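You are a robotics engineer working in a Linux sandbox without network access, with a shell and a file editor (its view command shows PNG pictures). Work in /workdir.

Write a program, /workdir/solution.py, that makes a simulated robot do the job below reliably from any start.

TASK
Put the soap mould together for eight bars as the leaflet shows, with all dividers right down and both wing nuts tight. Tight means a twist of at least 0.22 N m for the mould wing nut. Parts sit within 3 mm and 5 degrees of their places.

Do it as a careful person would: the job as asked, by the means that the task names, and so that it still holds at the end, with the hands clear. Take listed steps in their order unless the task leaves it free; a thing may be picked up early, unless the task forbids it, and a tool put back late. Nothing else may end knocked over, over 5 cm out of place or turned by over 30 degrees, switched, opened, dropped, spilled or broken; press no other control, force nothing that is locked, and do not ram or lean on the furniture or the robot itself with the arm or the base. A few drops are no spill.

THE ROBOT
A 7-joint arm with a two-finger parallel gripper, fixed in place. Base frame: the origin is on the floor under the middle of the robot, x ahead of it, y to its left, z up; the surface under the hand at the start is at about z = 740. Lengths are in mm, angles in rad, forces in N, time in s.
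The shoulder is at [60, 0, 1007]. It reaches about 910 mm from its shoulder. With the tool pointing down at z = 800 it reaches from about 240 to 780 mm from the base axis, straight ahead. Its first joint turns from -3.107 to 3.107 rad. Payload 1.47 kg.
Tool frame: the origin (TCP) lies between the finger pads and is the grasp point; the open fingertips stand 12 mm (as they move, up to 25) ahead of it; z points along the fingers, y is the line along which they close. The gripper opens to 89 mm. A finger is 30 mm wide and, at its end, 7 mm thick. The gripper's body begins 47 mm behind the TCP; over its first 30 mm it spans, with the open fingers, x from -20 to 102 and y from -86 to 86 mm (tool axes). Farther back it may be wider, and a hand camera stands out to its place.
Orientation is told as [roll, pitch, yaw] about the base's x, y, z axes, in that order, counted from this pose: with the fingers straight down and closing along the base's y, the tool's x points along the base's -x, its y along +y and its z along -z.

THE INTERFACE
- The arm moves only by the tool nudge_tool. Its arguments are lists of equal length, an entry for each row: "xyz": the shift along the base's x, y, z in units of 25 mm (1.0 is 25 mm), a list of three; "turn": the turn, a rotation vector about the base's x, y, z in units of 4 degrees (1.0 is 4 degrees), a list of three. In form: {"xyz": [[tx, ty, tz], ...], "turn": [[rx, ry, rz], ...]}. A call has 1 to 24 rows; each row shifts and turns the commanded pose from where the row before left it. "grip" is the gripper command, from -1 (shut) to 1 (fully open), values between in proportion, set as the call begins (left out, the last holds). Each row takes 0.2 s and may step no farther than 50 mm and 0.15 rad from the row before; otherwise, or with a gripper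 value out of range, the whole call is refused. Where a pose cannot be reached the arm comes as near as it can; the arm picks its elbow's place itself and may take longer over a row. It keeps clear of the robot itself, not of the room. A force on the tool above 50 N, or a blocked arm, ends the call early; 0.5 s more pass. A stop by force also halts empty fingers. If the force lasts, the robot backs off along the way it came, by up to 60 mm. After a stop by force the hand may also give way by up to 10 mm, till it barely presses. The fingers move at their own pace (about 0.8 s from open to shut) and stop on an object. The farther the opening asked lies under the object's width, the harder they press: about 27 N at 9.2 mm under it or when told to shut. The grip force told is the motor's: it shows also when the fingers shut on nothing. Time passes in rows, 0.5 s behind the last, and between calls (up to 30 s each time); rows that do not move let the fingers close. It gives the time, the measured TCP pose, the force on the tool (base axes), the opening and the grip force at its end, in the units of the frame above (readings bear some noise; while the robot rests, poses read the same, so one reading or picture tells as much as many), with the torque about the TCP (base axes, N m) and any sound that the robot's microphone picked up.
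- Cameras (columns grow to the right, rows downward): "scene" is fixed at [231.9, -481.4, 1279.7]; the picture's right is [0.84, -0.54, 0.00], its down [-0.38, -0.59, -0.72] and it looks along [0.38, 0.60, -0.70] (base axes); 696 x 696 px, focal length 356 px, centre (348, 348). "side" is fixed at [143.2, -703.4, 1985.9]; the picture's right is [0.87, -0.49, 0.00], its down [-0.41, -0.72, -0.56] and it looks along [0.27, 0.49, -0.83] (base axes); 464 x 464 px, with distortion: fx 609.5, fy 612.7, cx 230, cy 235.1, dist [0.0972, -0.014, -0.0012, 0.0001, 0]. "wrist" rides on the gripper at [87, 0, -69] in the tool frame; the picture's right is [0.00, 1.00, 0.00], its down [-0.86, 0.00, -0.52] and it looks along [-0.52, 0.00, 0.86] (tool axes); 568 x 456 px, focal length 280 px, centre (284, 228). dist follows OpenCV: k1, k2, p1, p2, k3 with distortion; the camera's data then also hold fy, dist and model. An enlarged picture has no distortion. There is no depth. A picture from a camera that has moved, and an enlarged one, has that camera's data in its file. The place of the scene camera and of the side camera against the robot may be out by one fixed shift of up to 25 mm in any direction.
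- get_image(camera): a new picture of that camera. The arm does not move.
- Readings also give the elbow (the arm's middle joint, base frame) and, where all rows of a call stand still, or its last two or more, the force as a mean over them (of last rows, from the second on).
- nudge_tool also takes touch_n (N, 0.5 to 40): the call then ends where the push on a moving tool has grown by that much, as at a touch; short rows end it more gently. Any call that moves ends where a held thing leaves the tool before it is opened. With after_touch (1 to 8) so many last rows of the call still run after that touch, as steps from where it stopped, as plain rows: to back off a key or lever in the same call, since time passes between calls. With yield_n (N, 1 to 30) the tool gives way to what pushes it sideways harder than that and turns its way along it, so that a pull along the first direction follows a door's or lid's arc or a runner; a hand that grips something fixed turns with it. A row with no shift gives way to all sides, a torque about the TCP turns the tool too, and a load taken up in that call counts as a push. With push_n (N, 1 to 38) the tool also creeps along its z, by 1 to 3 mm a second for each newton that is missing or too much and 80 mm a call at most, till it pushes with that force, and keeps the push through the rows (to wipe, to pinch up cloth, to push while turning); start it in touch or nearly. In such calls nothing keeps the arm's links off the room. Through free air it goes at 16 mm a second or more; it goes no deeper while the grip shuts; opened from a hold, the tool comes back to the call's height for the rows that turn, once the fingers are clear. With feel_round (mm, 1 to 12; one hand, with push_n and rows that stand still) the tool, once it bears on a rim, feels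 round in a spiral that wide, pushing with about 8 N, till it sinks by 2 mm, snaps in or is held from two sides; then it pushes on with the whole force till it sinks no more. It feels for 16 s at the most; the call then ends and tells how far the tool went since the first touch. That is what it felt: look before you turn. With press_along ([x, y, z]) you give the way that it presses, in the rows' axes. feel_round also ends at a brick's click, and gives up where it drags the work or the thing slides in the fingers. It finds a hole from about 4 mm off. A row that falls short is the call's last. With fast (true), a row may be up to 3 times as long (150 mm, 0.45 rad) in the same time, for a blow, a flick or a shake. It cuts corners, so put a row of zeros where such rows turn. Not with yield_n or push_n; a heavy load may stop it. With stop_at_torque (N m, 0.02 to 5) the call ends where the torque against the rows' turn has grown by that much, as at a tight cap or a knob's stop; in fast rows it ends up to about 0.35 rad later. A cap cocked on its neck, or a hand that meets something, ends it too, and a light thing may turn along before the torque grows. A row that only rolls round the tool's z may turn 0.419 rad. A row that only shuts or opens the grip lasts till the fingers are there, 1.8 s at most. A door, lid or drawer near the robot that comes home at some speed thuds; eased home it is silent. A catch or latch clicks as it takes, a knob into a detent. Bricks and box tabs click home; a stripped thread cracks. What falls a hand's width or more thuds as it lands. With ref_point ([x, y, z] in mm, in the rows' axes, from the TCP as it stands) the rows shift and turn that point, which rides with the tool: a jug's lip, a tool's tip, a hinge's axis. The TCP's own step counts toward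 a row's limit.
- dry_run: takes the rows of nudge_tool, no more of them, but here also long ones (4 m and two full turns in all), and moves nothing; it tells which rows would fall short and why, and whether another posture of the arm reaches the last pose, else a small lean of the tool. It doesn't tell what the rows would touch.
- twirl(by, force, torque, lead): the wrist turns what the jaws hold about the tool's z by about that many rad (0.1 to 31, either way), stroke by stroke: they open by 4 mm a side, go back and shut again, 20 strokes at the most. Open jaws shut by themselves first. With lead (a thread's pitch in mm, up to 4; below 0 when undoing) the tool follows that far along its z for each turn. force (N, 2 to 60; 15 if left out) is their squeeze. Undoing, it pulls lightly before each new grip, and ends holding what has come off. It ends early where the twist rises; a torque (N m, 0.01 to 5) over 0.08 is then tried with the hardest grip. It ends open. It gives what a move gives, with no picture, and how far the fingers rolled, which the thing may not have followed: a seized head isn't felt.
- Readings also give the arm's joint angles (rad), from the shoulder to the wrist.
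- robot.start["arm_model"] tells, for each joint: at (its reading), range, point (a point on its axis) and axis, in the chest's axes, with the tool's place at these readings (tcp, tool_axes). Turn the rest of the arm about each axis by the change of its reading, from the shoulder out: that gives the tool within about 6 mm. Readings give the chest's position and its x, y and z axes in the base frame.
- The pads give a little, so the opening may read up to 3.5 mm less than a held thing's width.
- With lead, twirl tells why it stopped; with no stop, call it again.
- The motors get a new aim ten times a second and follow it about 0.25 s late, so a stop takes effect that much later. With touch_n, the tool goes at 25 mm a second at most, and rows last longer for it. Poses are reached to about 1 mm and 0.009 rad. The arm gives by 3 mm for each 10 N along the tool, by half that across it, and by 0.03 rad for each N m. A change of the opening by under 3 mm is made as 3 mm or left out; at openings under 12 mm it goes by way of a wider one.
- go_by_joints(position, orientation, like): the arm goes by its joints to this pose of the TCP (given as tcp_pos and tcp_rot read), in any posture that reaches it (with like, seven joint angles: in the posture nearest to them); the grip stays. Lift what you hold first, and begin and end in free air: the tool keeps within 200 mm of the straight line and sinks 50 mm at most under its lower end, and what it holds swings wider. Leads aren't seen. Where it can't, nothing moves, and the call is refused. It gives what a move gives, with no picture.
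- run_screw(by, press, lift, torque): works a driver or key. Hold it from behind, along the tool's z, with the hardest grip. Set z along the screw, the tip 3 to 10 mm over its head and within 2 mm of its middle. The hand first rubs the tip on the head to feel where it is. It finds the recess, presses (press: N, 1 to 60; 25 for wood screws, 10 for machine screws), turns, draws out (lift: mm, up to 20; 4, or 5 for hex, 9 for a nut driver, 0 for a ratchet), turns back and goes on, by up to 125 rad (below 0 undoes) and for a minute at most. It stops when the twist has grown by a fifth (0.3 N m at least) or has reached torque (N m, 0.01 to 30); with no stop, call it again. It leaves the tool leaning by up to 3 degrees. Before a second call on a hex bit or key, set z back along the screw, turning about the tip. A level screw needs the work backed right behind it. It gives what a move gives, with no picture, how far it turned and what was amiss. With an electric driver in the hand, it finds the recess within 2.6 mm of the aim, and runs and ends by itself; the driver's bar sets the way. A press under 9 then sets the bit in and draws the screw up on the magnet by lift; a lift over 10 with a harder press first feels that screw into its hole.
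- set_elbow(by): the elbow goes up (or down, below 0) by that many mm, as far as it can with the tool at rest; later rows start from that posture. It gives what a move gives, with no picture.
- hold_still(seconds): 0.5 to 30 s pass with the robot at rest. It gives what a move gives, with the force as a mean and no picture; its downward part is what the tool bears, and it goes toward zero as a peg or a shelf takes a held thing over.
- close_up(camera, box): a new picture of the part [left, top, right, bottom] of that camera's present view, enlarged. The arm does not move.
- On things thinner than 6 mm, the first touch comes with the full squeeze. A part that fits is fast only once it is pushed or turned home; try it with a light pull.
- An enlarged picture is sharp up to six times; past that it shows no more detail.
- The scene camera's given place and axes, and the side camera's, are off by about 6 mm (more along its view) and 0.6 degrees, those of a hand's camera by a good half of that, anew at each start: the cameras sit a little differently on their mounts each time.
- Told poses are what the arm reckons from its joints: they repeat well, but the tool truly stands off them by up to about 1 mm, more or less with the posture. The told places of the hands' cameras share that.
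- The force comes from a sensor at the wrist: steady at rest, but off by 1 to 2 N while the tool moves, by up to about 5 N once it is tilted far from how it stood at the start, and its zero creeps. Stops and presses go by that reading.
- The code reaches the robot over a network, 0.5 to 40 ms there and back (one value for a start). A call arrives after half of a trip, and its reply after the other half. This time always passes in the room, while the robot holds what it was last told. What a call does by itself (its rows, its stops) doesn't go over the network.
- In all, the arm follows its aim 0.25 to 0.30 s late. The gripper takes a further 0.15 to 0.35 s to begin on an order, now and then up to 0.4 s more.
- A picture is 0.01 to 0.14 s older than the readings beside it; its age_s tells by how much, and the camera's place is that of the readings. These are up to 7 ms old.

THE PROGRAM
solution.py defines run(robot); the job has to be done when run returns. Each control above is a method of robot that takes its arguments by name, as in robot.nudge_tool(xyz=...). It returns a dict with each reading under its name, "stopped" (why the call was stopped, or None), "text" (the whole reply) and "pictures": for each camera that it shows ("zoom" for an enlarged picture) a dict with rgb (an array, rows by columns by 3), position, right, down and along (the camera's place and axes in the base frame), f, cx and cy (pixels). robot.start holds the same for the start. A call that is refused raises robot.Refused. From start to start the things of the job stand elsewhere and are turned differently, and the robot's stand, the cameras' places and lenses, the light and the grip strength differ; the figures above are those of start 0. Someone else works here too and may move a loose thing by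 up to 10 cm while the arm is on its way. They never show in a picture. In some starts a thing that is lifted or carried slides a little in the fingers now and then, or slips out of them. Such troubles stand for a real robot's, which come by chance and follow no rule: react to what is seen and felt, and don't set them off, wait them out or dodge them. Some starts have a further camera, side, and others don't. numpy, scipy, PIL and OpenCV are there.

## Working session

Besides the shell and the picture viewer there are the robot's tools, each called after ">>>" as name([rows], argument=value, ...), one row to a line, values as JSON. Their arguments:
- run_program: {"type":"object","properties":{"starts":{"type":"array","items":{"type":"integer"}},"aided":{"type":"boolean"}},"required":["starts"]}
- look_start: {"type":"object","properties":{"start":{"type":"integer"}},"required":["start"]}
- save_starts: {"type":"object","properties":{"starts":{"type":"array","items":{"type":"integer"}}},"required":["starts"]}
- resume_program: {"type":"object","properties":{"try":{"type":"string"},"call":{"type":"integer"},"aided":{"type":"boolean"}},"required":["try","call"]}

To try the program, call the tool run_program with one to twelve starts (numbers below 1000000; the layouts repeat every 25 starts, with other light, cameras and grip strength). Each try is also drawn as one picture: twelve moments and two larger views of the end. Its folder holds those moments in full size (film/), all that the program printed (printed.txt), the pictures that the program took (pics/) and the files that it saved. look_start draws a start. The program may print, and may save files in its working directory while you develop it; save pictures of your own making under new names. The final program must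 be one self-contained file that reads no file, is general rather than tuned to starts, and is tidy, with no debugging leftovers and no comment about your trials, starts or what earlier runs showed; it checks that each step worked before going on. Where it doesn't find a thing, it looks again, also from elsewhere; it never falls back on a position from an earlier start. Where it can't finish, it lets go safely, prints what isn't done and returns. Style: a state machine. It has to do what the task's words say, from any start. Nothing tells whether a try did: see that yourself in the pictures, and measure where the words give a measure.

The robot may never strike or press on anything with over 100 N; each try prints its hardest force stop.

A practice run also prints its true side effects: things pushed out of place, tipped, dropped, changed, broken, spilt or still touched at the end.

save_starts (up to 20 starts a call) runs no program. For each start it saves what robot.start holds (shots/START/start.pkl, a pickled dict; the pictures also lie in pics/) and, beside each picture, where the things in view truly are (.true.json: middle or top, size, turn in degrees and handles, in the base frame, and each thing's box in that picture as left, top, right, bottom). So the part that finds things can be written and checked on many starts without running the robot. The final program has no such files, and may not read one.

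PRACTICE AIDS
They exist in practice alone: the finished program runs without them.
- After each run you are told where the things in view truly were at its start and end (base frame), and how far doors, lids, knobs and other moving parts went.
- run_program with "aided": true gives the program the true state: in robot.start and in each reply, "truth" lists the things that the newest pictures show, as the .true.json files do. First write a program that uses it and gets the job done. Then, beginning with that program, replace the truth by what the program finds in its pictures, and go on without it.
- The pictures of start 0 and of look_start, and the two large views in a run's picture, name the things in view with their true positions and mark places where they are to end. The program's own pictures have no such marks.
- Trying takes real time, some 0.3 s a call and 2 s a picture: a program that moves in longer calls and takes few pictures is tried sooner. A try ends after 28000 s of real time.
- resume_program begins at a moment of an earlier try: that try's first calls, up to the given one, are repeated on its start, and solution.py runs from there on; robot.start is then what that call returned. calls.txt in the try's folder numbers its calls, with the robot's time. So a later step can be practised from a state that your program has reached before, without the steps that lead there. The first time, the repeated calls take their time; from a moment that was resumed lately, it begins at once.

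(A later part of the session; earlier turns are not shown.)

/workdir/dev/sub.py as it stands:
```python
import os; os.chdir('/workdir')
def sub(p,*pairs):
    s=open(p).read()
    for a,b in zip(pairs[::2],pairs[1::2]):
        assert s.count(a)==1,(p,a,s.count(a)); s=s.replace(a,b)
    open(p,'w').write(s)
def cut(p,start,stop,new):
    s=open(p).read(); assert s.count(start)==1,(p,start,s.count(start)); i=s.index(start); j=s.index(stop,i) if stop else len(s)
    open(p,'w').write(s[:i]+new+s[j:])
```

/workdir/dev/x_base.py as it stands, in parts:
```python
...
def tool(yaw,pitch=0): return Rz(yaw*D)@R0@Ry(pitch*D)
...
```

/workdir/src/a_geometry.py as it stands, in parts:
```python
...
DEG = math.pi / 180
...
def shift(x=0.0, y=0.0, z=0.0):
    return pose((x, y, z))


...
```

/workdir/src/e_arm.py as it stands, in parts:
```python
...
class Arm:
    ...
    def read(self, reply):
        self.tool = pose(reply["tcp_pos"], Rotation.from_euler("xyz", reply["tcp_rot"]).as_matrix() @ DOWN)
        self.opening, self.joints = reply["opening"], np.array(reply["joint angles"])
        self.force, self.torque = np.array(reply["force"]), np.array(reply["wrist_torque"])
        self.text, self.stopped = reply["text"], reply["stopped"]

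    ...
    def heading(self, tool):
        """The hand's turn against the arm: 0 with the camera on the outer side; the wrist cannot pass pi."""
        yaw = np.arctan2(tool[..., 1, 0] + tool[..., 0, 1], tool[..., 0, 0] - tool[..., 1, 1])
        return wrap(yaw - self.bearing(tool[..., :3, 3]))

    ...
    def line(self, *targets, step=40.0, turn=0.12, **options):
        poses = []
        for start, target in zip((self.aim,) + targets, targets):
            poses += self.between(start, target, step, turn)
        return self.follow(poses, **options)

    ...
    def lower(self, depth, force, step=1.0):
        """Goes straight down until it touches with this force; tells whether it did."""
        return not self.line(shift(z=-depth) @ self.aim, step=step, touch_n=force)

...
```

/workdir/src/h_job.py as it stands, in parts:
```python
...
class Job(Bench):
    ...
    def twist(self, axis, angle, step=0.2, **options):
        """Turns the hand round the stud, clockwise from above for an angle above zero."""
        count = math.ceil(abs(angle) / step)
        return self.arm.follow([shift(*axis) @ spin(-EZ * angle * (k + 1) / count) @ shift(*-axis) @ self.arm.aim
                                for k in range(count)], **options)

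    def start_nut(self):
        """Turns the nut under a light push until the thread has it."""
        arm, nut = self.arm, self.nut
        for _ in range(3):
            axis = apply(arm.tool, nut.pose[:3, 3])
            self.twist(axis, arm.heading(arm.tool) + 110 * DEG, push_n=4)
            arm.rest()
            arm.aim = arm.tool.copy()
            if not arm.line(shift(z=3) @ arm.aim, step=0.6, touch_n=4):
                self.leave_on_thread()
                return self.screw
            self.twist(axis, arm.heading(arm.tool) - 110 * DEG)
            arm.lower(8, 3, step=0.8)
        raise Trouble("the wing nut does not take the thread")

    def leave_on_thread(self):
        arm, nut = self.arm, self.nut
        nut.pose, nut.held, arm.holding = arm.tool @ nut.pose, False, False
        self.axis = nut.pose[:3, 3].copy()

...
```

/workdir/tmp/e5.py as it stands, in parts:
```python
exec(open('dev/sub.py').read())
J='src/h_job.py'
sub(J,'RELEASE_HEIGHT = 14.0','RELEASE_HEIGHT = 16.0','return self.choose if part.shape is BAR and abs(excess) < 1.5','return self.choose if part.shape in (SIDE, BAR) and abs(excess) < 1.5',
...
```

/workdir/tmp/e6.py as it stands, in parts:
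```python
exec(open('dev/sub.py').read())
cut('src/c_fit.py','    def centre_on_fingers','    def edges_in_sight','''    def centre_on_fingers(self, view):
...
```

```bash
cd /workdir && cat src/a_geometry.py src/b_shapes.py
```

```text
"""Puts the eight-bar soap mould together, step by step as its leaflet shows.

Lengths are in mm, angles in rad, forces in N. A pose is a 4 x 4 matrix. The frame of a
board-like part has its origin in the middle of its top face, x along it and z up.
"""
import functools
import itertools
import math
import re
from dataclasses import dataclass, replace

import cv2
import numpy as np
from scipy import ndimage, optimize
from scipy.spatial.transform import Rotation

DEG = math.pi / 180
EX, EY, EZ = np.eye(3)


# ---------------------------------------------------------------- poses

def rot(vector):
    return Rotation.from_rotvec(np.asarray(vector, float)).as_matrix()


def rot_vector(matrix):
    return Rotation.from_matrix(matrix).as_rotvec()


def pose(position=(0, 0, 0), axes=None):
    result = np.eye(4)
    result[:3, 3] = position
    if axes is not None:
        result[:3, :3] = axes
    return result


def flat_pose(x, y, z, yaw=0.0):
    return pose((x, y, z), rot(EZ * yaw))


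def shift(x=0.0, y=0.0, z=0.0):
    return pose((x, y, z))


def spin(vector):
    return pose(axes=rot(vector))


def inv(frame):
    return pose(-frame[:3, :3].T @ frame[:3, 3], frame[:3, :3].T)


def apply(frame, points):
    return np.asarray(points, float) @ frame[:3, :3].T + frame[:3, 3]


def yaw_of(frame):
    return math.atan2(frame[1, 0], frame[0, 0])


def wrap(angle, period=2 * math.pi):
    return (angle + period / 2) % period - period / 2


def norm(vectors):
    return np.linalg.norm(vectors, axis=-1)


def dot(one, other):
    return np.sum(one * other, axis=-1)


def unit(vectors):
    vectors = np.asarray(vectors, float)
    return vectors / (norm(vectors)[..., None] + 1e-12)


def gap(one, other):
    """Distance and angle between two poses."""
    return norm(one[:3, 3] - other[:3, 3]), norm(rot_vector(one[:3, :3] @ other[:3, :3].T))


def blend(one, other, share):
    turn = rot_vector(other[:3, :3] @ one[:3, :3].T)
    return pose(one[:3, 3] + share * (other[:3, 3] - one[:3, 3]), rot(share * turn) @ one[:3, :3])


def box(x0, x1, y0, y1, z0, z1):
    return np.sort(np.array([[x0, y0, z0], [x1, y1, z1]], float), axis=0)


def grown(solids, margin):
    return solids + np.array([[-margin], [margin]])


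def corners(bounds):
    return np.array(list(itertools.product(*bounds.T)))


# ---------------------------------------------------------------- shapes of the parts

class Shape:
    """A board with box-shaped cut-outs: its solid boxes and points along its outer edges."""

    def __init__(self, name, colour, size, cuts=(), extras=(), top=0.0):
        self.name, self.colour, self.size = name, colour, np.array(size, float)
        length, width, height = size
        self.bounds = box(-length / 2, length / 2, -width / 2, width / 2, top - height, top)
        self.solids = [self.bounds]
        for cut in cuts:
            self.solids = [rest for solid in self.solids for rest in self._without(solid, cut)]
        self._sample_edges()
        self.middle = self.bounds.mean(axis=0)
        self.solids = np.array(self.solids + list(extras))
        self.hull = np.array([self.bounds] + list(extras))

    @staticmethod
    def _without(solid, cut):
        if np.any(cut[0] >= solid[1]) or np.any(cut[1] <= solid[0]):
            return [solid]
        pieces, core = [], solid.copy()
        for axis, end in itertools.product((2, 1, 0), (0, 1)):
            if core[0, axis] < cut[end, axis] < core[1, axis]:
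                piece = core.copy()
                piece[1 - end, axis] = core[end, axis] = cut[end, axis]
                pieces.append(piece)
        return pieces

    def _filled(self, point):
        return any(np.all(point > solid[0]) and np.all(point < solid[1]) for solid in self.solids)

    def _sample_edges(self):
        """Edge points with their direction, the normals of both faces and the length they stand for."""
        marks = [np.unique([solid[:, axis] for solid in self.solids]) for axis in range(3)]
        samples = []
        for along, first, second in ((0, 1, 2), (1, 2, 0), (2, 0, 1)):
            way, one, two = np.eye(3)[[along, first, second]]
            for p, q in itertools.product(marks[first], marks[second]):
                for start, stop in zip(marks[along], marks[along][1:]):
                    middle = way * (start + stop) / 2 + one * p + two * q
                    filled = [(a, b) for a in (-1, 1) for b in (-1, 1)
                              if self._filled(middle + 0.01 * (a * one + b * two))]
                    if len(filled) != 1 or stop - start < 3:
                        continue
                    span = stop - start - 2.4
                    count = max(3, int(span / 3))
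                    for offset in (np.arange(count) + 0.5) / count - 0.5:
                        samples.append((middle + way * span * offset, way,
                                        -filled[0][0] * one, -filled[0][1] * two))
        self.points, self.ways, self.face_a, self.face_b = map(np.array, zip(*samples))

    def add_hole(self, radius):
        """Adds the rim of a round hole in the middle of the top face."""
        angles = np.linspace(0, 2 * math.pi, 20, endpoint=False)
        out = np.c_[np.cos(angles), np.sin(angles), 0 * angles]
        self.points = np.r_[self.points, radius * out]
        self.ways = np.r_[self.ways, np.cross(EZ, out)]
        self.face_a = np.r_[self.face_a, np.tile(EZ, (len(out), 1))]
        self.face_b = np.r_[self.face_b, -out]
        return self


TABLE_Z = 740.0
BASE_HEIGHT = 21.0
GROOVE_Y, GROOVE_DEPTH = 67.0, 6.0
WALL_HEIGHT = 50.0
END_X = 107.8
CROSS_X = (-52.0, 0.0, 52.0)
STUD_X, STUD_HEIGHT = 122.0, 72.0
BAR_THICKNESS = 12.0

BASE = Shape("base", "dull wood", (292, 184, BASE_HEIGHT),
             [box(-134.6, 134.6, y - 7.6, y + 7.6, -GROOVE_DEPTH, 1) for y in (-GROOVE_Y, GROOVE_Y)],
             [box(x - 3, x + 3, -3, 3, 0, STUD_HEIGHT) for x in (-STUD_X, STUD_X)])
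SIDE = Shape("long side", "wood", (268, 14, 56),
             [box(x - 6.6, x + 6.6, 2, 8, -57, 1) for x in (-END_X, END_X)]
             + [box(x - 2.6, x + 2.6, 2, 8, -57, 1) for x in CROSS_X])
END = Shape("short end", "wood", (129, 12, 50), [box(-2.6, 2.6, 2, 7, -51, 1)])
LONG_DIVIDER = Shape("long divider", "white", (210, 4, 50),
                     [box(x - 2.6, x + 2.6, -3, 3, -25.5, 1) for x in CROSS_X])
CROSS_DIVIDER = Shape("cross divider", "white", (129, 4, 50), [box(-2.6, 2.6, -3, 3, -51, -24.5)])
BAR = Shape("clamp bar", "teal", (172, 24, 20),
            [box(-75, 75, -13, 13, -21, -BAR_THICKNESS)]).add_hole(3.9)
HUB_RADIUS, HUB_HEIGHT, WING_SPAN, TIP_HEIGHT = 7.8, 9.5, 34.0, 13.2
NUT = Shape("wing nut", "brass", (WING_SPAN, 2 * HUB_RADIUS, 18.6), top=18.6)
WING_OUTLINE = ((6, 2.4), (12.1, 4.1), (17, 11), (17, 15.4), (14, 18.6), (10.2, 17.6), (5.8, 9.6))
NUT_PIECES = [np.array([(HUB_RADIUS * math.cos(a), HUB_RADIUS * math.sin(a), z)
                        for a in np.arange(0, 360, 15) * DEG for z in (0, HUB_HEIGHT)])] + [
    np.array([(side * x, y, z) for x, z in WING_OUTLINE for y in (-1.4, 1.4)]) for side in (-1, 1)]
LEAFLET = Shape("leaflet", "printed white", (430, 10, 10), extras=[box(-215, 215, 0, 305, -30, 0)])
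LEAFLET_SLOPE = 62 * DEG
RACK_FLOOR, PEG_HEIGHT = 6.0, 16.0
LONG_RACK = Shape("rack", "red", (180, 140, RACK_FLOOR), extras=[
    box(x - 9, x + 9, -72, 72, 0, PEG_HEIGHT) for x in (-77.5, 77.5)])
SHORT_RACK = Shape("rack", "red", (100, 212, RACK_FLOOR), extras=[
    box(x - 9, x + 9, -109, 109, 0, PEG_HEIGHT) for x in (-38.5, 38.5)])
WIDE_SLOTS = {LONG_RACK: (77.0, 50.0, 15.0), SHORT_RACK: (38.0, 88.0, 12.8)}  # x, y and width
DIVIDERS = (LONG_DIVIDER, CROSS_DIVIDER)


def turned_over(shape, axis, angle=math.pi):
    """A turn of the shape about an axis through its middle."""
    return shift(*shape.middle) @ spin(axis * angle) @ shift(*-shape.middle)


def symmetries(shape):
    """The turns that leave a board looking the same."""
    return np.eye(4), turned_over(shape, EY if shape in (SIDE, END) else EZ)


@dataclass(eq=False)
class Body:
    """A thing and its pose: in the room, on the body that carries it, or in the tool frame while it is held."""
    shape: Shape
    pose: np.ndarray
    held: bool = False
    carrier: "Body" = None

    @property
    def frame(self):
        return self.carrier.frame @ self.pose if self.carrier else self.pose

    @property
    def middle(self):
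        return apply(self.frame, self.shape.middle)


def fingertip_reach(opening):
    """How far the fingertips stand ahead of the TCP; the fingers swing on links."""
    return math.sqrt(55 ** 2 - (opening / 2 - 9.5) ** 2) - 30.0


def finger_boxes(opening):
    """Fingers and their links in the tool frame."""
    tip, half = fingertip_reach(opening), opening / 2
    pieces = ((15.5, 7, 0, 39), (9, 13, 9, 39), (15, 19, 39, 52), (13, 35, 50, 62), (13, 51, 59, 95))
    return np.array([box(-x, x, side * half, side * (half + y), tip - z0, tip - z1)
                     for side in (-1, 1) for x, y, z0, z1 in pieces])


HAND_BOXES = np.array([box(-25, 25, -52, 52, -90, -47), box(-37, 37, -52, 52, -150, -90),
                       box(-56, -30, -16, 16, -117, -80), box(37, 80, -6, 6, -125, -90),
                       box(74, 108, -15, 15, -97, -64), box(-42, 42, -52, 52, -300, -150)])
```

```bash
cd /workdir && W=200 ./lg runs/043_start136 | grep -A7 "start_nut" | head -60; for s in 126 130; do W=200 ./lg runs/043_start$s | grep -A5 "start_nut" | head -14; done
```

```text
== start_nut #520
 #521 n20 push_=4 p 500.2 -31.3 854.9 F -0.2 -2.4 3.4 M 0.05 0.11 0.02 o15.6 e -0.1 -1.2 -0.5
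 #522 h secon=0.5 p 500.2 -31.3 854.9 F -0.3 -2.4 3.4 M 0.05 0.10 -0.01 o15.6 
 #523 n5 touch=4 p 500.3 -31.3 855.0 F 0.3 -3.1 0.8 M 0.05 0.06 0.02 o15.6 TOUCH5: e 0.1 0.0 -0.0
== screw #523
 #524 n1 grip=-0.01 p 500.6 -30.5 854.9 F 0.1 -0.5 0.4 M 0.08 0.02 -0.01 o43.7 e 0.4 0.8 -0.1
 #525 n1 p 499.9 -31.3 850.0 F 0.1 -0.1 0.3 M 0.02 0.03 -0.01 o43.7 e 0.0 0.9 -0.2
 #526 n9 p 500.2 -31.4 849.6 F 0.0 -0.1 0.4 M 0.01 0.01 -0.01 o43.7 e 0.3 0.8 -0.6
--
== start_nut #627
 #628 n20 push_=4 p 741.7 2.4 855.0 F 0.0 0.3 3.8 M 0.06 0.11 0.03 o15.6 e -0.3 -0.6 -0.6
 #629 h secon=0.5 p 741.7 2.4 855.0 F -0.2 0.3 3.9 M 0.07 0.10 0.03 o15.6 
 #630 n5 touch=4 p 741.7 2.4 855.0 F 1.6 0.1 -1.0 M 0.03 0.05 -0.04 o15.6 e 0.0 0.0 -3.0
 #631 n20 p 741.7 1.4 855.7 F -2.1 -2.5 -1.1 M -0.01 0.06 -0.04 o15.6 e 0.2 -0.3 -2.3
 #632 n10 touch=3 p 741.7 1.4 855.7 F -1.4 -1.4 -0.8 M -0.02 0.03 0.03 o15.6 TOUCH5: e 0.2 -0.3 0.0
 #633 n20 push_=4 p 741.6 2.6 855.0 F -2.7 -1.4 3.5 M 0.02 0.17 0.03 o15.6 e -0.1 0.2 -0.7
 #634 h secon=0.5 p 741.6 2.6 855.0 F -2.6 -1.3 3.6 M 0.01 0.18 0.02 o15.6 
== start_nut #480
 #481 n20 push_=4 p 696.4 60.8 854.5 F -3.6 1.3 3.3 M -0.09 0.16 0.03 o15.6 e -0.9 0.1 -0.9
 #482 h secon=0.5 p 696.4 60.8 854.5 F -3.8 1.3 3.4 M -0.08 0.15 0.02 o15.6 
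 #483 n5 touch=4 p 696.4 60.8 854.5 F -2.7 1.3 1.0 M -0.08 0.12 0.00 o15.6 TOUCH2: e 0.0 0.0 -0.0
== screw #483
 #484 n1 grip=-0.01 p 697.4 60.4 854.5 F 0.8 0.1 -0.1 M -0.01 0.14 0.00 o43.5 e 1.0 -0.4 -0.0
--
== start_nut #583
 #584 n20 push_=4 p 484.8 -61.1 854.4 F 0.7 1.3 3.1 M -0.13 0.24 0.03 o15.6 e 1.1 -0.0 -0.9
 #585 h secon=0.5 p 484.8 -61.1 854.4 F 0.7 1.3 3.0 M -0.13 0.24 0.03 o15.6 
 #586 n5 touch=4 p 484.7 -61.1 854.4 F 5.4 0.3 -1.9 M -0.11 0.19 -0.03 o15.6 TOUCH5: e -0.1 0.0 -0.0
== screw #586
 #587 n1 grip=-0.01 p 484.8 -61.1 854.4 F 1.0 1.1 -0.3 M -0.16 0.18 -0.01 o43.5 e 0.0 0.0 -0.0
== start_nut #530
 #531 n20 push_=4 p 480.0 22.5 854.4 F -0.5 1.0 3.8 M 0.00 0.08 0.04 o15.6 e 0.1 1.2 -0.7
 #532 h secon=0.5 p 480.0 22.5 854.4 F -0.5 1.2 3.8 M -0.02 0.07 0.04 o15.6 
 #533 n5 touch=4 p 480.0 22.4 854.4 F 0.8 0.5 0.5 M 0.03 0.03 -0.02 o15.6 TOUCH5: e 0.0 -0.1 -0.0
== screw #533
 #534 n1 grip=-0.01 p 479.2 21.5 854.4 F -0.2 0.1 -0.1 M -0.01 -0.03 0.01 o43.6 e -0.8 -1.0 -0.0
--
== start_nut #672
 #673 n20 push_=4 p 722.9 -0.6 854.6 F -0.6 0.3 3.5 M -0.05 0.14 0.03 o15.6 e -0.2 0.2 -0.3
 #674 h secon=0.5 p 722.9 -0.6 854.6 F -0.7 0.3 3.2 M -0.04 0.14 0.03 o15.6 
 #675 n5 touch=4 p 722.9 -0.6 854.6 F 1.1 0.5 0.6 M -0.07 0.07 -0.04 o15.6 e 0.0 0.0 -3.0
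 #676 n20 p 723.1 -0.7 854.9 F 0.6 0.0 0.1 M -0.02 0.10 0.00 o15.6 e 0.4 -0.6 -2.7
 #677 n10 touch=3 p 723.1 -0.4 854.9 F 0.7 0.4 0.4 M -0.06 0.09 0.00 o15.6 TOUCH5: e 0.4 -0.3 0.0
```

```bash
cd /workdir && cp -r src src_bak6 && python3 - <<'E'
exec(open('dev/sub.py').read())
sub('src/h_job.py', '''            arm.aim = arm.tool.copy()
            if not arm.line(shift(z=3) @ arm.aim, step=0.6, touch_n=4):
                self.leave_on_thread()
                return self.screw
            self.twist(axis, arm.heading(arm.tool) - 110 * DEG)
            arm.lower(8, 3, step=0.8)
''', '''            arm.aim, level = arm.tool.copy(), arm.tool[2, 3]
            arm.line(shift(z=6) @ arm.aim, step=0.6, touch_n=6)
            if arm.tool[2, 3] < level + 1.2:
                self.leave_on_thread()
                return self.screw
            self.twist(axis, arm.heading(arm.tool) - 110 * DEG)
            arm.lower(11, 3, step=0.8)
''', '"""Turns the nut under a light push until the thread has it."""', '"""Turns the nut under a light push until the thread holds it against a light pull."""')
E
cat src/c_fit.py src/d_find.py
```

```text
# ---------------------------------------------------------------- pictures and edge fitting

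KEY_CHANNEL = {"wood": (1.0, 0.2, -0.35), "dull wood": (1.3, 0.0, -0.8), "white": (0.2, 0.3, 0.5),
               "teal": (-1.7, 1.1, 0.6)}
EDGE_GLOW = 0.8


def ramp(values, zero, one):
    return np.clip((values - zero) / (one - zero), 0, 1)


class View:
    """One picture of the wrist camera, with the pose of the tool."""

    def __init__(self, picture, tool, opening):
        self.f, self.cx, self.cy = picture["f"], picture["cx"], picture["cy"]
        rgb = np.asarray(picture["rgb"], np.float32)
        if picture.get("dist") is not None:
            given = np.array([[self.f, 0, self.cx - 0.5], [0, picture.get("fy", self.f), self.cy - 0.5], [0, 0, 1]])
            ideal = given.copy()
            ideal[1, 1] = self.f
            rgb = cv2.undistort(rgb, given, np.array(picture["dist"], float), None, ideal)
        self.rgb = rgb
        self.height, self.width = rgb.shape[:2]
        self.tool, self.opening = tool, opening
        self._keys = {}

    def key(self, colour):
        """The picture in the one channel that shows a part's lit face best."""
        if colour not in self._keys:
            self._keys[colour] = cv2.GaussianBlur(self.rgb @ np.float32(KEY_CHANNEL[colour]), (0, 0), 0.7)
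        return self._keys[colour]

    def grey(self):
        """The commonest dull colour, which from above is that of the table."""
        colours = self.rgb[::3, ::3].reshape(-1, 3)
        total = colours.sum(axis=1)
        dull = colours[(np.ptp(colours, axis=1) < 0.12 * total) & (total > 150) & (total < 570)]
        return np.median(dull, axis=0) if len(dull) else np.float32((110, 110, 110))

    def likeness(self, colour):
        """From 0 to 1, how well each pixel fits a part's colour."""
        if colour == "printed white":
            paper = cv2.morphologyEx(self.likeness("white"), cv2.MORPH_CLOSE, np.ones((9, 9), np.uint8))
            framed = np.pad(paper > 0.5, ((1, 0), (0, 0)), constant_values=True)
            return np.maximum(paper, ndimage.binary_fill_holes(framed)[1:])
        red, green, blue = np.moveaxis(cv2.GaussianBlur(self.rgb, (0, 0), 0.6) / self.grey(), -1, 0)
        total = red + green + blue + 0.1
        warm, yellow = (red - green) / total, (green - blue) / total
        if colour == "white":
            return ramp(total, 3.8, 4.7) * ramp(np.abs(warm + yellow), 0.1, 0.06)
        if colour == "teal":
            return ramp(warm, -0.03, -0.06) * ramp(yellow, 0.02, 0)
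        if colour == "brass":
            return ramp(yellow - 0.5 * np.abs(warm), 0.1, 0.14) * ramp(total, 0.8, 1.4)
        return ramp(yellow, 0.02, 0.045) * ramp(warm, 0, 0.02) * ramp(yellow - 0.55 * warm, 0, 0.015)

    def pixels(self, in_camera):
        depth = np.maximum(in_camera[..., 2:], 1e-3)
        return self.f * in_camera[..., :2] / depth + (self.cx - 0.5, self.cy - 0.5)

    def inside(self, pixels, margin=0):
        return np.all((pixels > margin) & (pixels < (self.width - 1 - margin, self.height - 1 - margin)), axis=-1)

    def frame_of(self, body):
        return self.tool @ body.pose if body.held else body.frame


def first_hit(starts, rays, frame, solids):
    """After how many of its own lengths each ray meets one of the boxes, which are given in `frame`."""
    starts, rays = apply(inv(frame), starts)[..., None, None, :], (rays @ frame[:3, :3])[..., None, None, :]
    cuts = (solids - starts) / np.where(np.abs(rays) < 1e-9, 1e-9, rays)
    enter, leave = cuts.min(axis=-2).max(axis=-1), cuts.max(axis=-2).min(axis=-1)
    return np.where((enter < leave) & (leave > 0), enter, np.inf).min(axis=-1)


def hidden(points, eye, frame, solids):
    return first_hit(eye, points - eye, frame, solids) < 1


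def sample(image, pixels):
    pixels = np.float32(pixels)
    return cv2.remap(image, pixels[..., 0], pixels[..., 1], cv2.INTER_LINEAR, borderMode=cv2.BORDER_REPLICATE)


def nudged(frame, change):
    return frame @ pose(change[:3], rot(change[3:]))


def change_between(frame, other):
    step = inv(frame) @ other
    return np.r_[step[:3, 3], rot_vector(step[:3, :3])]


def leverage(frame, points, slopes):
    """How readings with these slopes at these points change as the frame shifts and turns along its own axes."""
    slopes = slopes @ frame[:3, :3]
    return np.c_[slopes, np.cross(apply(inv(frame), points), slopes)]


def slack(x, y, z, roll, pitch, yaw):
    """How far a pose may be off along and round its own axes (mm and degrees)."""
    return np.array([x, y, z, roll * DEG, pitch * DEG, yaw * DEG])


@dataclass
class Match:
    """How many of a body's edge points were in sight and how many were found; `ends` counts the crosswise ones."""
    seen: int = 0
    found: float = 0.0
    ends: float = 0.0

    @property
    def share(self):
        return self.found / max(self.seen, 1)

    @property
    def merit(self):
        return 2 * self.found - self.seen + 2 * self.ends

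    @property
    def convincing(self):
        return self.seen > 15 and self.share > 0.7

    @property
    def doubtful(self):
        return self.seen > 40 and self.share < 0.56

    @property
    def belied(self):
        return self.seen > 40 and self.share < 0.35


class Eye:
    """The wrist camera: fits the edges of known shapes to its pictures."""

    def __init__(self, picture, tool):
        axes = np.array([picture["right"], picture["down"], picture["along"]], float).T
        self.mount = inv(tool) @ pose(picture["position"], Rotation.from_matrix(axes).as_matrix())

    def camera(self, view):
        return view.tool @ self.mount

    def project(self, view, points):
        return view.pixels(apply(inv(self.camera(view)), points))

    def rays(self, view, pixels):
        """The rays through the pixels, each reaching 1 mm along the camera's view."""
        plane = (np.asarray(pixels, float) - (view.cx - 0.5, view.cy - 0.5)) / view.f
        return np.concatenate([plane, np.ones(plane.shape[:-1] + (1,))], axis=-1) @ self.camera(view)[:3, :3].T

    def on_level(self, view, pixels, z):
        """Where the rays through the pixels meet the height z."""
        eye, rays = self.camera(view)[:3, 3], self.rays(view, pixels)
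        return eye + rays * (z - eye[2]) / rays[..., 2:]

    def centre_on_fingers(self, view):
        """Shifts the camera's seat sideways until the shut fingers stand where the view shows them, between like edges."""
        tip = apply(inv(self.mount), (15.5, 0, fingertip_reach(0) - 5))
        column, row = view.pixels(tip)
        left = int(column) - 40
        patch = np.log(cv2.GaussianBlur(view.rgb.sum(axis=2), (0, 0), 0.8) + 60)[int(row) - 8:int(row) + 20, left:left + 81]
        steps = np.gradient(patch, axis=1)
        mirrored = sum(np.convolve(np.maximum(step, 0), np.maximum(-step, 0)) for step in steps)
        best = 70 + int(mirrored[70:91].argmax())
        before, at, after = mirrored[best - 1:best + 2]
        middle = left + (best + 0.5 * (before - after) / min(before - 2 * at + after, -1e-9)) / 2
        self.mount = shift(y=np.clip((column - middle) * tip[2] / view.f, -1.5, 1.5)) @ self.mount

    def edges_in_sight(self, view, camera, body, others):
        """Edge points of the body's upward faces that the camera sees, and the way out of the face there."""
        frame, shape = view.frame_of(body), body.shape
        axes, eye = frame[:3, :3], camera[:3, 3]
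        a_is_up = shape.face_a @ axes[2] > shape.face_b @ axes[2]
        lit = np.where(a_is_up[:, None], shape.face_a, shape.face_b) @ axes.T
        out = np.where(a_is_up[:, None], shape.face_b, shape.face_a) @ axes.T
        points = apply(frame, shape.points)
        level = np.abs(np.sum(lit * (points - apply(frame, shape.middle)), axis=1))
        outermost = (level > np.abs(lit @ axes) @ shape.size / 2 - 0.1) | (shape is BAR)
        keep = (lit[:, 2] > 0.42) & outermost & (np.sum(lit * unit(eye - points), axis=1) > 0.15)
        in_camera = apply(inv(camera), points)
        keep &= (in_camera[:, 2] > 20) & view.inside(view.pixels(in_camera), 4)
        index = np.flatnonzero(keep)
        blockers = [(view.frame_of(other), other.shape.solids) for other in others if other is not body]
        blockers.append((view.tool, finger_boxes(view.opening) + box(-1, 1, -0.3, 0.3, -1, 1)))
        for step in (-1.0, 1.2):
            for blocker in blockers + [(frame, shape.solids)]:
                if len(index):
                    index = index[~hidden(points[index] + 0.3 * lit[index] + step * out[index], eye, *blocker)]
        return points[index], shape.ways[index] @ axes.T, out[index]

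    def measure(self, view, camera, body, others, reach):
        """Looks across each edge, `reach` mm to either side, for the step from the lit face to its surroundings."""
        points, ways, out = self.edges_in_sight(view, camera, body, others)
        if not len(points):
            return None
        to_camera = inv(camera)
        in_camera = apply(to_camera, points)
        pixels = view.pixels(in_camera)
        along = unit(view.pixels(apply(to_camera, points + 0.5 * ways)) - pixels)
        across = along[:, ::-1] * (1, -1)
        outward = np.sum(across * (view.pixels(apply(to_camera, points + 0.5 * out)) - pixels), axis=1)
        across *= np.sign(outward)[:, None]
        scale = view.f / in_camera[:, 2]
        span = np.maximum(reach * scale, 2.0)
        steps = np.arange(-math.ceil(span.max()) - 2, math.ceil(span.max()) + 2.1, 0.5)
        line = pixels[:, None] + across[:, None] * steps[None, :, None]
        image = view.key(body.shape.colour)
        profile = sum(sample(image, line + along[:, None] * side) for side in (-0.8, 0, 0.8)) / 3
        fall = np.zeros_like(profile)
        fall[:, 2:-2] = (profile[:, :-4] - profile[:, 4:]) / 2
        peak = (fall >= np.roll(fall, 1, 1)) & (fall > np.roll(fall, -1, 1)) & (np.abs(steps) <= span[:, None])
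        merit = np.where(peak, np.sqrt(np.maximum(fall, 0)) * np.exp(-0.5 * (steps / span[:, None]) ** 2), 0)
        best = np.clip(merit.argmax(axis=1), 1, len(steps) - 2)
        before, at, after = (fall[np.arange(len(best)), best + k] for k in (-1, 0, 1))
        offset = steps[best] + 0.25 * (before - after) / np.minimum(before - 2 * at + after, -1e-6)
        strength = np.where(merit.max(axis=1) > 0, np.clip((at - 1.5) / 5, 0, 1), 0)
        slope = np.c_[across, -np.sum(across * in_camera[:, :2], axis=1) / in_camera[:, 2]] * scale[:, None]
        crosswise = np.abs(ways @ view.frame_of(body)[:3, 0]) < 0.5
        return (points, slope @ camera[:3, :3].T, 2 * np.abs(outward),
                (np.where(strength > 0, offset, 0), strength, scale, crosswise))

    def fit(self, views, free, others=(), reaches=(3, 1.5, 0.8, 0.6), mount_slack=None):
        """Moves the bodies in `free` (each with its slack) onto their edges in the views.

        With `mount_slack` (round the TCP) the camera's seat on the hand is fitted too. Gives a Match for each body.
        """
        bodies = list(free)
        everything = bodies + [body for body in others if body not in free]
        first_view = len(bodies) + 1
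        drift = slack(0.25, 0.25, 0.25, 0.03, 0.03, 0.03) if len(views) > 1 else np.full(6, 1e-6)
        slacks = np.concatenate([free[body] for body in bodies]
                                + [np.full(6, 1e-6) if mount_slack is None else mount_slack] + [drift] * len(views))
        priors = [body.pose.copy() for body in bodies] + [np.eye(4)] * (1 + len(views))
        state = [frame.copy() for frame in priors]
        matches = {}
        for reach in reaches:
            samples = []
            for v, view in enumerate(views):
                camera = view.tool @ state[len(bodies)] @ self.mount @ state[first_view + v]
                for b, body in enumerate(bodies):
                    measured = self.measure(view, camera, body, everything, reach)
                    if measured is None:
                        continue
                    points, slope, widening, readings = measured
                    row = np.zeros((len(points), len(state), 6))
                    for mover in {body, body.carrier} & set(bodies):
                        row[:, bodies.index(mover)] = leverage(view.frame_of(mover), points, slope)
                    row[:, len(bodies)] = -leverage(view.tool, points, slope)
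                    row[:, first_view + v] = 0 if body.held else -leverage(camera, points, slope)
                    glow = np.outer(EDGE_GLOW * np.hypot(1, 0.4 * widening), np.eye(len(bodies))[b])
                    samples.append((np.c_[row.reshape(len(points), -1) * slacks, glow],
                                    np.full(len(points), b), *readings))
            if not samples:
                return {body: Match() for body in bodies}
            rows, owners, offsets, weights, scales, crosswise = map(np.concatenate, zip(*samples))
            so_far = np.concatenate([change_between(*pair) for pair in zip(priors, state)]) / slacks
            so_far, noise, rest = np.r_[so_far, np.zeros(len(bodies))], np.hypot(0.35, 0.15 * scales), offsets
            for tolerance in (1.0, 0.7, 0.5, 0.35, 0.25, 0.25):
                limit = np.maximum(tolerance * reach * scales, 1.2 * noise)
                weight = weights / (1 + (rest / limit) ** 2) ** 2 / (2 * noise) ** 2
                step = np.linalg.solve(rows.T @ (rows * weight[:, None]) + np.eye(len(so_far)),
                                       rows.T @ (weight * offsets) - so_far)
                rest = offsets - rows @ step
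            changes = (step[:len(slacks)] * slacks).reshape(-1, 6)
            state = [nudged(frame, change) for frame, change in zip(state, changes)]
            found = ramp(weights, 0, 0.4) * (np.abs(rest) < 2.5 * noise)
            for b, body in enumerate(bodies):
                body.pose, own = state[b], owners == b
                matches[body] = Match(int(own.sum()), found[own].sum(), found[own & crosswise].sum())
        if mount_slack is not None:
            self.mount = state[len(bodies)] @ self.mount
        return matches

    def best_fit(self, views, body, starts, freedom, others, reaches):
        """Fits the body from each of several poses and leaves it at the one that matches best."""
        trials = []
        for start in starts:
            body.pose = start
            trials.append((self.fit(views, {body: freedom}, others, reaches)[body], body.pose))
        match, body.pose = max(trials, key=lambda trial: trial[0].merit)
        return match


# ---------------------------------------------------------------- finding things on the table

HALF_TURN = spin(EZ * math.pi)


def outline_mask(eye, view, frame, solids, grow=0):
    """The pixels that the boxes cover."""
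    mask = np.zeros((view.height, view.width), np.uint8)
    to_camera = inv(eye.camera(view)) @ frame
    for solid in grown(solids, grow):
        points = apply(to_camera, corners(solid))
        if points[:, 2].max() > 10:
            points[:, 2] = np.maximum(points[:, 2], 10)
            cv2.fillConvexPoly(mask, cv2.convexHull(np.int32(np.round(view.pixels(points)))), 1)
    return mask > 0


def skin(solids, spacing=16.0):
    """Points over the faces of the boxes."""
    points = []
    for low, high in solids:
        grid = np.array(list(itertools.product(*(np.linspace(a, b, math.ceil((b - a) / spacing) + 1)
                                                 for a, b in zip(low, high)))))
        points.append(grid[np.any((grid == low) | (grid == high), axis=1)])
    return np.concatenate(points)


def hand_skin(opening):
    return skin(np.r_[finger_boxes(opening), HAND_BOXES[:5]])


def table_grid(area):
    """A table of points, 3 mm apart, over an area of the table."""
    (x0, y0), (x1, y1) = area
    return np.float32(np.moveaxis(np.mgrid[x0:x1:3, y0:y1:3, TABLE_Z:TABLE_Z + 1], 0, -1)[:, :, 0])


class Relief:
    """The height of the known things over a grid on the table."""
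    CELL, ORIGIN, CELLS = 3.0, np.array([0.0, -900.0]), (400, 600)

    def __init__(self, bodies, grow=0.0):
        self.heights = np.full(self.CELLS, TABLE_Z)
        for body in bodies:
            for solid in grown(body.shape.hull, grow):
                low, high = np.sort(self.cell_of(apply(body.frame, corners(solid))), axis=0)[[0, -1]]
                window = tuple(slice(first, last + 1) for first, last in zip(low, high))
                places = self.ORIGIN + self.CELL * np.moveaxis(np.mgrid[window], 0, -1)
                tops = 2000 - first_hit(np.dstack([places, np.full(places.shape[:2], 2000)]), -EZ, body.frame, solid[None])
                self.heights[window] = np.maximum(self.heights[window], tops)

    def cell_of(self, points):
        return np.clip(np.int32((points[..., :2] - self.ORIGIN) / self.CELL + 0.5), 0, np.subtract(self.CELLS, 1))

    def under(self, points):
        cells = self.cell_of(points)
        return self.heights[cells[..., 0], cells[..., 1]]


@dataclass
class Attitude:
    """A way to rest: the turn that brings a face up, that face's heights, and the span of its roll, pitch and yaw."""
    face: np.ndarray
    heights: tuple
    spans: tuple = (0.0, 0.0, math.pi)


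class Search:
    """Looks in several views for a part's upper face: a rectangle of its colour, brighter than what is round it."""

    def __init__(self, eye, views, known):
        self.eye, self.views, self.known = eye, views, []
        self.random = np.random.default_rng(len(known))
        self.depths = [np.where(outline_mask(eye, view, view.tool, np.r_[finger_boxes(view.opening), HAND_BOXES[:1]], 3),
                                0, 3000).astype(np.float32) for view in views]
        self.covers = [np.full(depth.shape, "", "U5") for depth in self.depths]
        self.add(*known)

    def add(self, *bodies):
        """Takes bodies as known: they hide what is behind them and account for their own colour."""
        self.known += bodies
        self.relief = Relief([body for body in self.known if not body.held], -1.0)
        for body, (view, depth, cover) in itertools.product(bodies, zip(self.views, self.depths, self.covers)):
            frame = view.frame_of(body)
            rows, columns = np.nonzero(outline_mask(self.eye, view, frame, body.shape.hull, 3))
            start, rays = self.eye.camera(view)[:3, 3], self.eye.rays(view, np.c_[columns, rows])
            depth[rows, columns] = np.minimum(depth[rows, columns], first_hit(start, rays, frame, body.shape.hull))
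            cover[rows, columns] = body.shape.colour.split()[-1]

    def layers(self, colour):
        """For each view: the key channel, the colour's likeness, its part that is not accounted for, and depth."""
        for view, depth, cover in zip(self.views, self.depths, self.covers):
            like = view.likeness(colour)
            key = view.key(colour) / view.grey().mean() if colour in KEY_CHANNEL else like
            yield np.float32(np.dstack([key, like, like * (cover != colour.split()[-1]), depth]))

    def readings(self, layers, points):
        """What each view's layers hold at a table of points, and which of these the view shows."""
        for view, layer in zip(self.views, layers):
            to_camera = np.float32(inv(self.eye.camera(view)))
            in_camera = (points.reshape(-1, 3) @ to_camera[:3, :3].T + to_camera[:3, 3]).reshape(points.shape)
            values = cv2.remap(layer, np.float32(view.pixels(in_camera)), None, cv2.INTER_LINEAR)
            yield values, in_camera[..., 2] < values[..., 3] + 4

    def presence(self, layers, points, own_colour=0.0):
        """How surely the views show the colour at the points, counting less where known things have it."""
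        total, count = 0.0, 0.5
        for values, shown in self.readings(layers, points):
            total, count = total + shown * (values[..., 2] + own_colour * (values[..., 1] - values[..., 2])), count + shown
        return total / count

    def scores(self, layers, size, centres, axes, blur):
        """How well rectangles with these centres and axes fit; `blur` is how far their edges may be off."""
        spread = np.linspace(-0.44, 0.44, 6)
        rim = np.array([(x, side / 2, 0) for side in (-1, 1) for x in spread]
                       + [(side / 2, y, 0) for side in (-1, 1) for y in (-0.25, 0.25)])
        out = np.trunc(2 * rim)
        local = np.r_[rim * size - out * np.minimum(blur, size / 2), rim * size + out * (blur + 0.7)]
        points = np.float32(centres[:, None] + local @ np.swapaxes(axes, 1, 2))
        total, count = 0.0, 0.5
        for values, shown in self.readings(layers, points):
            (inside, outside), shown = np.split(values, 2, axis=1), np.logical_and(*np.split(shown, 2, axis=1))
            step = np.clip(5 * (inside[..., 0] - outside[..., 0]), -0.5, 1)
            total = total + shown * (inside[..., 1] * (0.6 * step + 0.3) + 0.4 * inside[..., 2] - 0.3)
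            count = count + shown
        face = points[:, :len(rim)]
        back = face - 0.8 * size[2] * axes[:, None, :, 2]
        sunk = np.maximum(ramp(self.relief.under(back) - back[..., 2], 3, 9).mean(axis=1),
                          ramp(self.relief.under(face) - face[..., 2], -5, -2)[:, :12].mean(axis=1) * (size[2] > 10))
        return (total / count) @ np.r_[np.full(12, 0.7 / 12), np.full(4, 0.3 / 4)] - 0.5 * sunk

    def rectangles(self, shape, attitude, area):
        """The likeliest poses of the shape in this attitude, with their scores."""
        layers, random = list(self.layers(shape.colour)), self.random
        size = np.abs(attitude.face @ shape.size)
        spans = np.array(attitude.spans)
        places = np.float32(random.uniform(np.r_[area[0], attitude.heights[0]], np.r_[area[1], attitude.heights[1]],
                                           (600, 600, 3)))
        odds = (self.presence(layers, places, 0.5) ** 4).ravel() + 1e-9
        centres = places.reshape(-1, 3)[random.choice(odds.size, 20000, p=odds / odds.sum(dtype=float))]
        angles = random.uniform(-spans, spans, centres.shape) * random.random((len(centres), 1)) ** (1, 1, 0)
        for blur, count in ((5, 400), (5, 300), (4, 300), (4, 200), (3, 200), (3, 100), (2, 100), (2, 100), (1.5, 40)):
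            axes = Rotation.from_euler("xyz", angles).as_matrix()
            scores = self.scores(layers, size, centres, axes, blur)
            order = np.argsort(-scores)
            niches = np.round(np.c_[centres / (4 * blur), wrap(angles[:, 2], math.pi) / 0.15])[order]
            best = order[np.sort(np.unique(niches, axis=0, return_index=True)[1])[:count]]
            results = [(scores[k], pose(centres[k], axes[k])) for k in best]
            parents = np.repeat(best, 4000 // len(best))
            stride = blur * random.random((len(parents), 1)) * (np.diff(parents, prepend=-1) == 0)[:, None]
            moves = random.normal(size=(len(parents), 3)) * stride * (4, 1, 2)
            centres = centres[parents] + np.einsum("nij,nj->ni", axes[parents], moves)
            centres[:, 2] = np.clip(centres[:, 2], *attitude.heights)
            angles = angles[parents] + random.normal(size=(len(parents), 3)) * stride * (5, 4, 2) / size[[1, 0, 0]]
            angles[:, :2] = np.clip(angles[:, :2], -spans[:2], spans[:2])
        to_shape = shift(z=-size[2] / 2) @ pose(axes=attitude.face) @ shift(*-shape.middle)
        return [(score, frame @ to_shape) for score, frame in results]

    def leaflet(self, area):
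        """The pose of the leaflet, from the straight edge along which it stands on the table; None if none is seen."""
        places = table_grid(area)
        white = np.uint8(self.presence(self.layers(LEAFLET.colour), places) > 0.45)
        patches = cv2.findContours(white, cv2.RETR_EXTERNAL, cv2.CHAIN_APPROX_SIMPLE)[0]
        if max(map(cv2.contourArea, patches), default=0) < 1000:
            return None
        paper = cv2.fillConvexPoly(0 * white, cv2.convexHull(max(patches, key=cv2.contourArea)), 1) > 0
        fronts = {}
        for yaw in np.arange(-40, 41, 2) * DEG:
            depths = places[paper] @ rot(EZ * yaw)[:, 0]
            fronts[yaw] = places[paper][depths < depths.min() + 14]
        yaw = max(fronts, key=lambda angle: len(fronts[angle]))
        return flat_pose(*fronts[yaw].mean(axis=0), yaw - math.pi / 2) @ shift(y=-8) @ spin(EX * LEAFLET_SLOPE)

    def brass_spots(self, area):
        """Places where the views agree on brass that lies on top of the known things, the surest first."""
        places = table_grid(area)
        places[..., 2] = self.relief.under(places) + NUT.middle[2]
        amount = cv2.GaussianBlur(np.float32(self.presence(self.layers("brass"), places)), (0, 0), 2.5)
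        peaks = (amount == ndimage.maximum_filter(amount, 15)) & (amount > 0.05)
        return sorted(zip(amount[peaks], places[peaks]), key=lambda spot: -spot[0])
```

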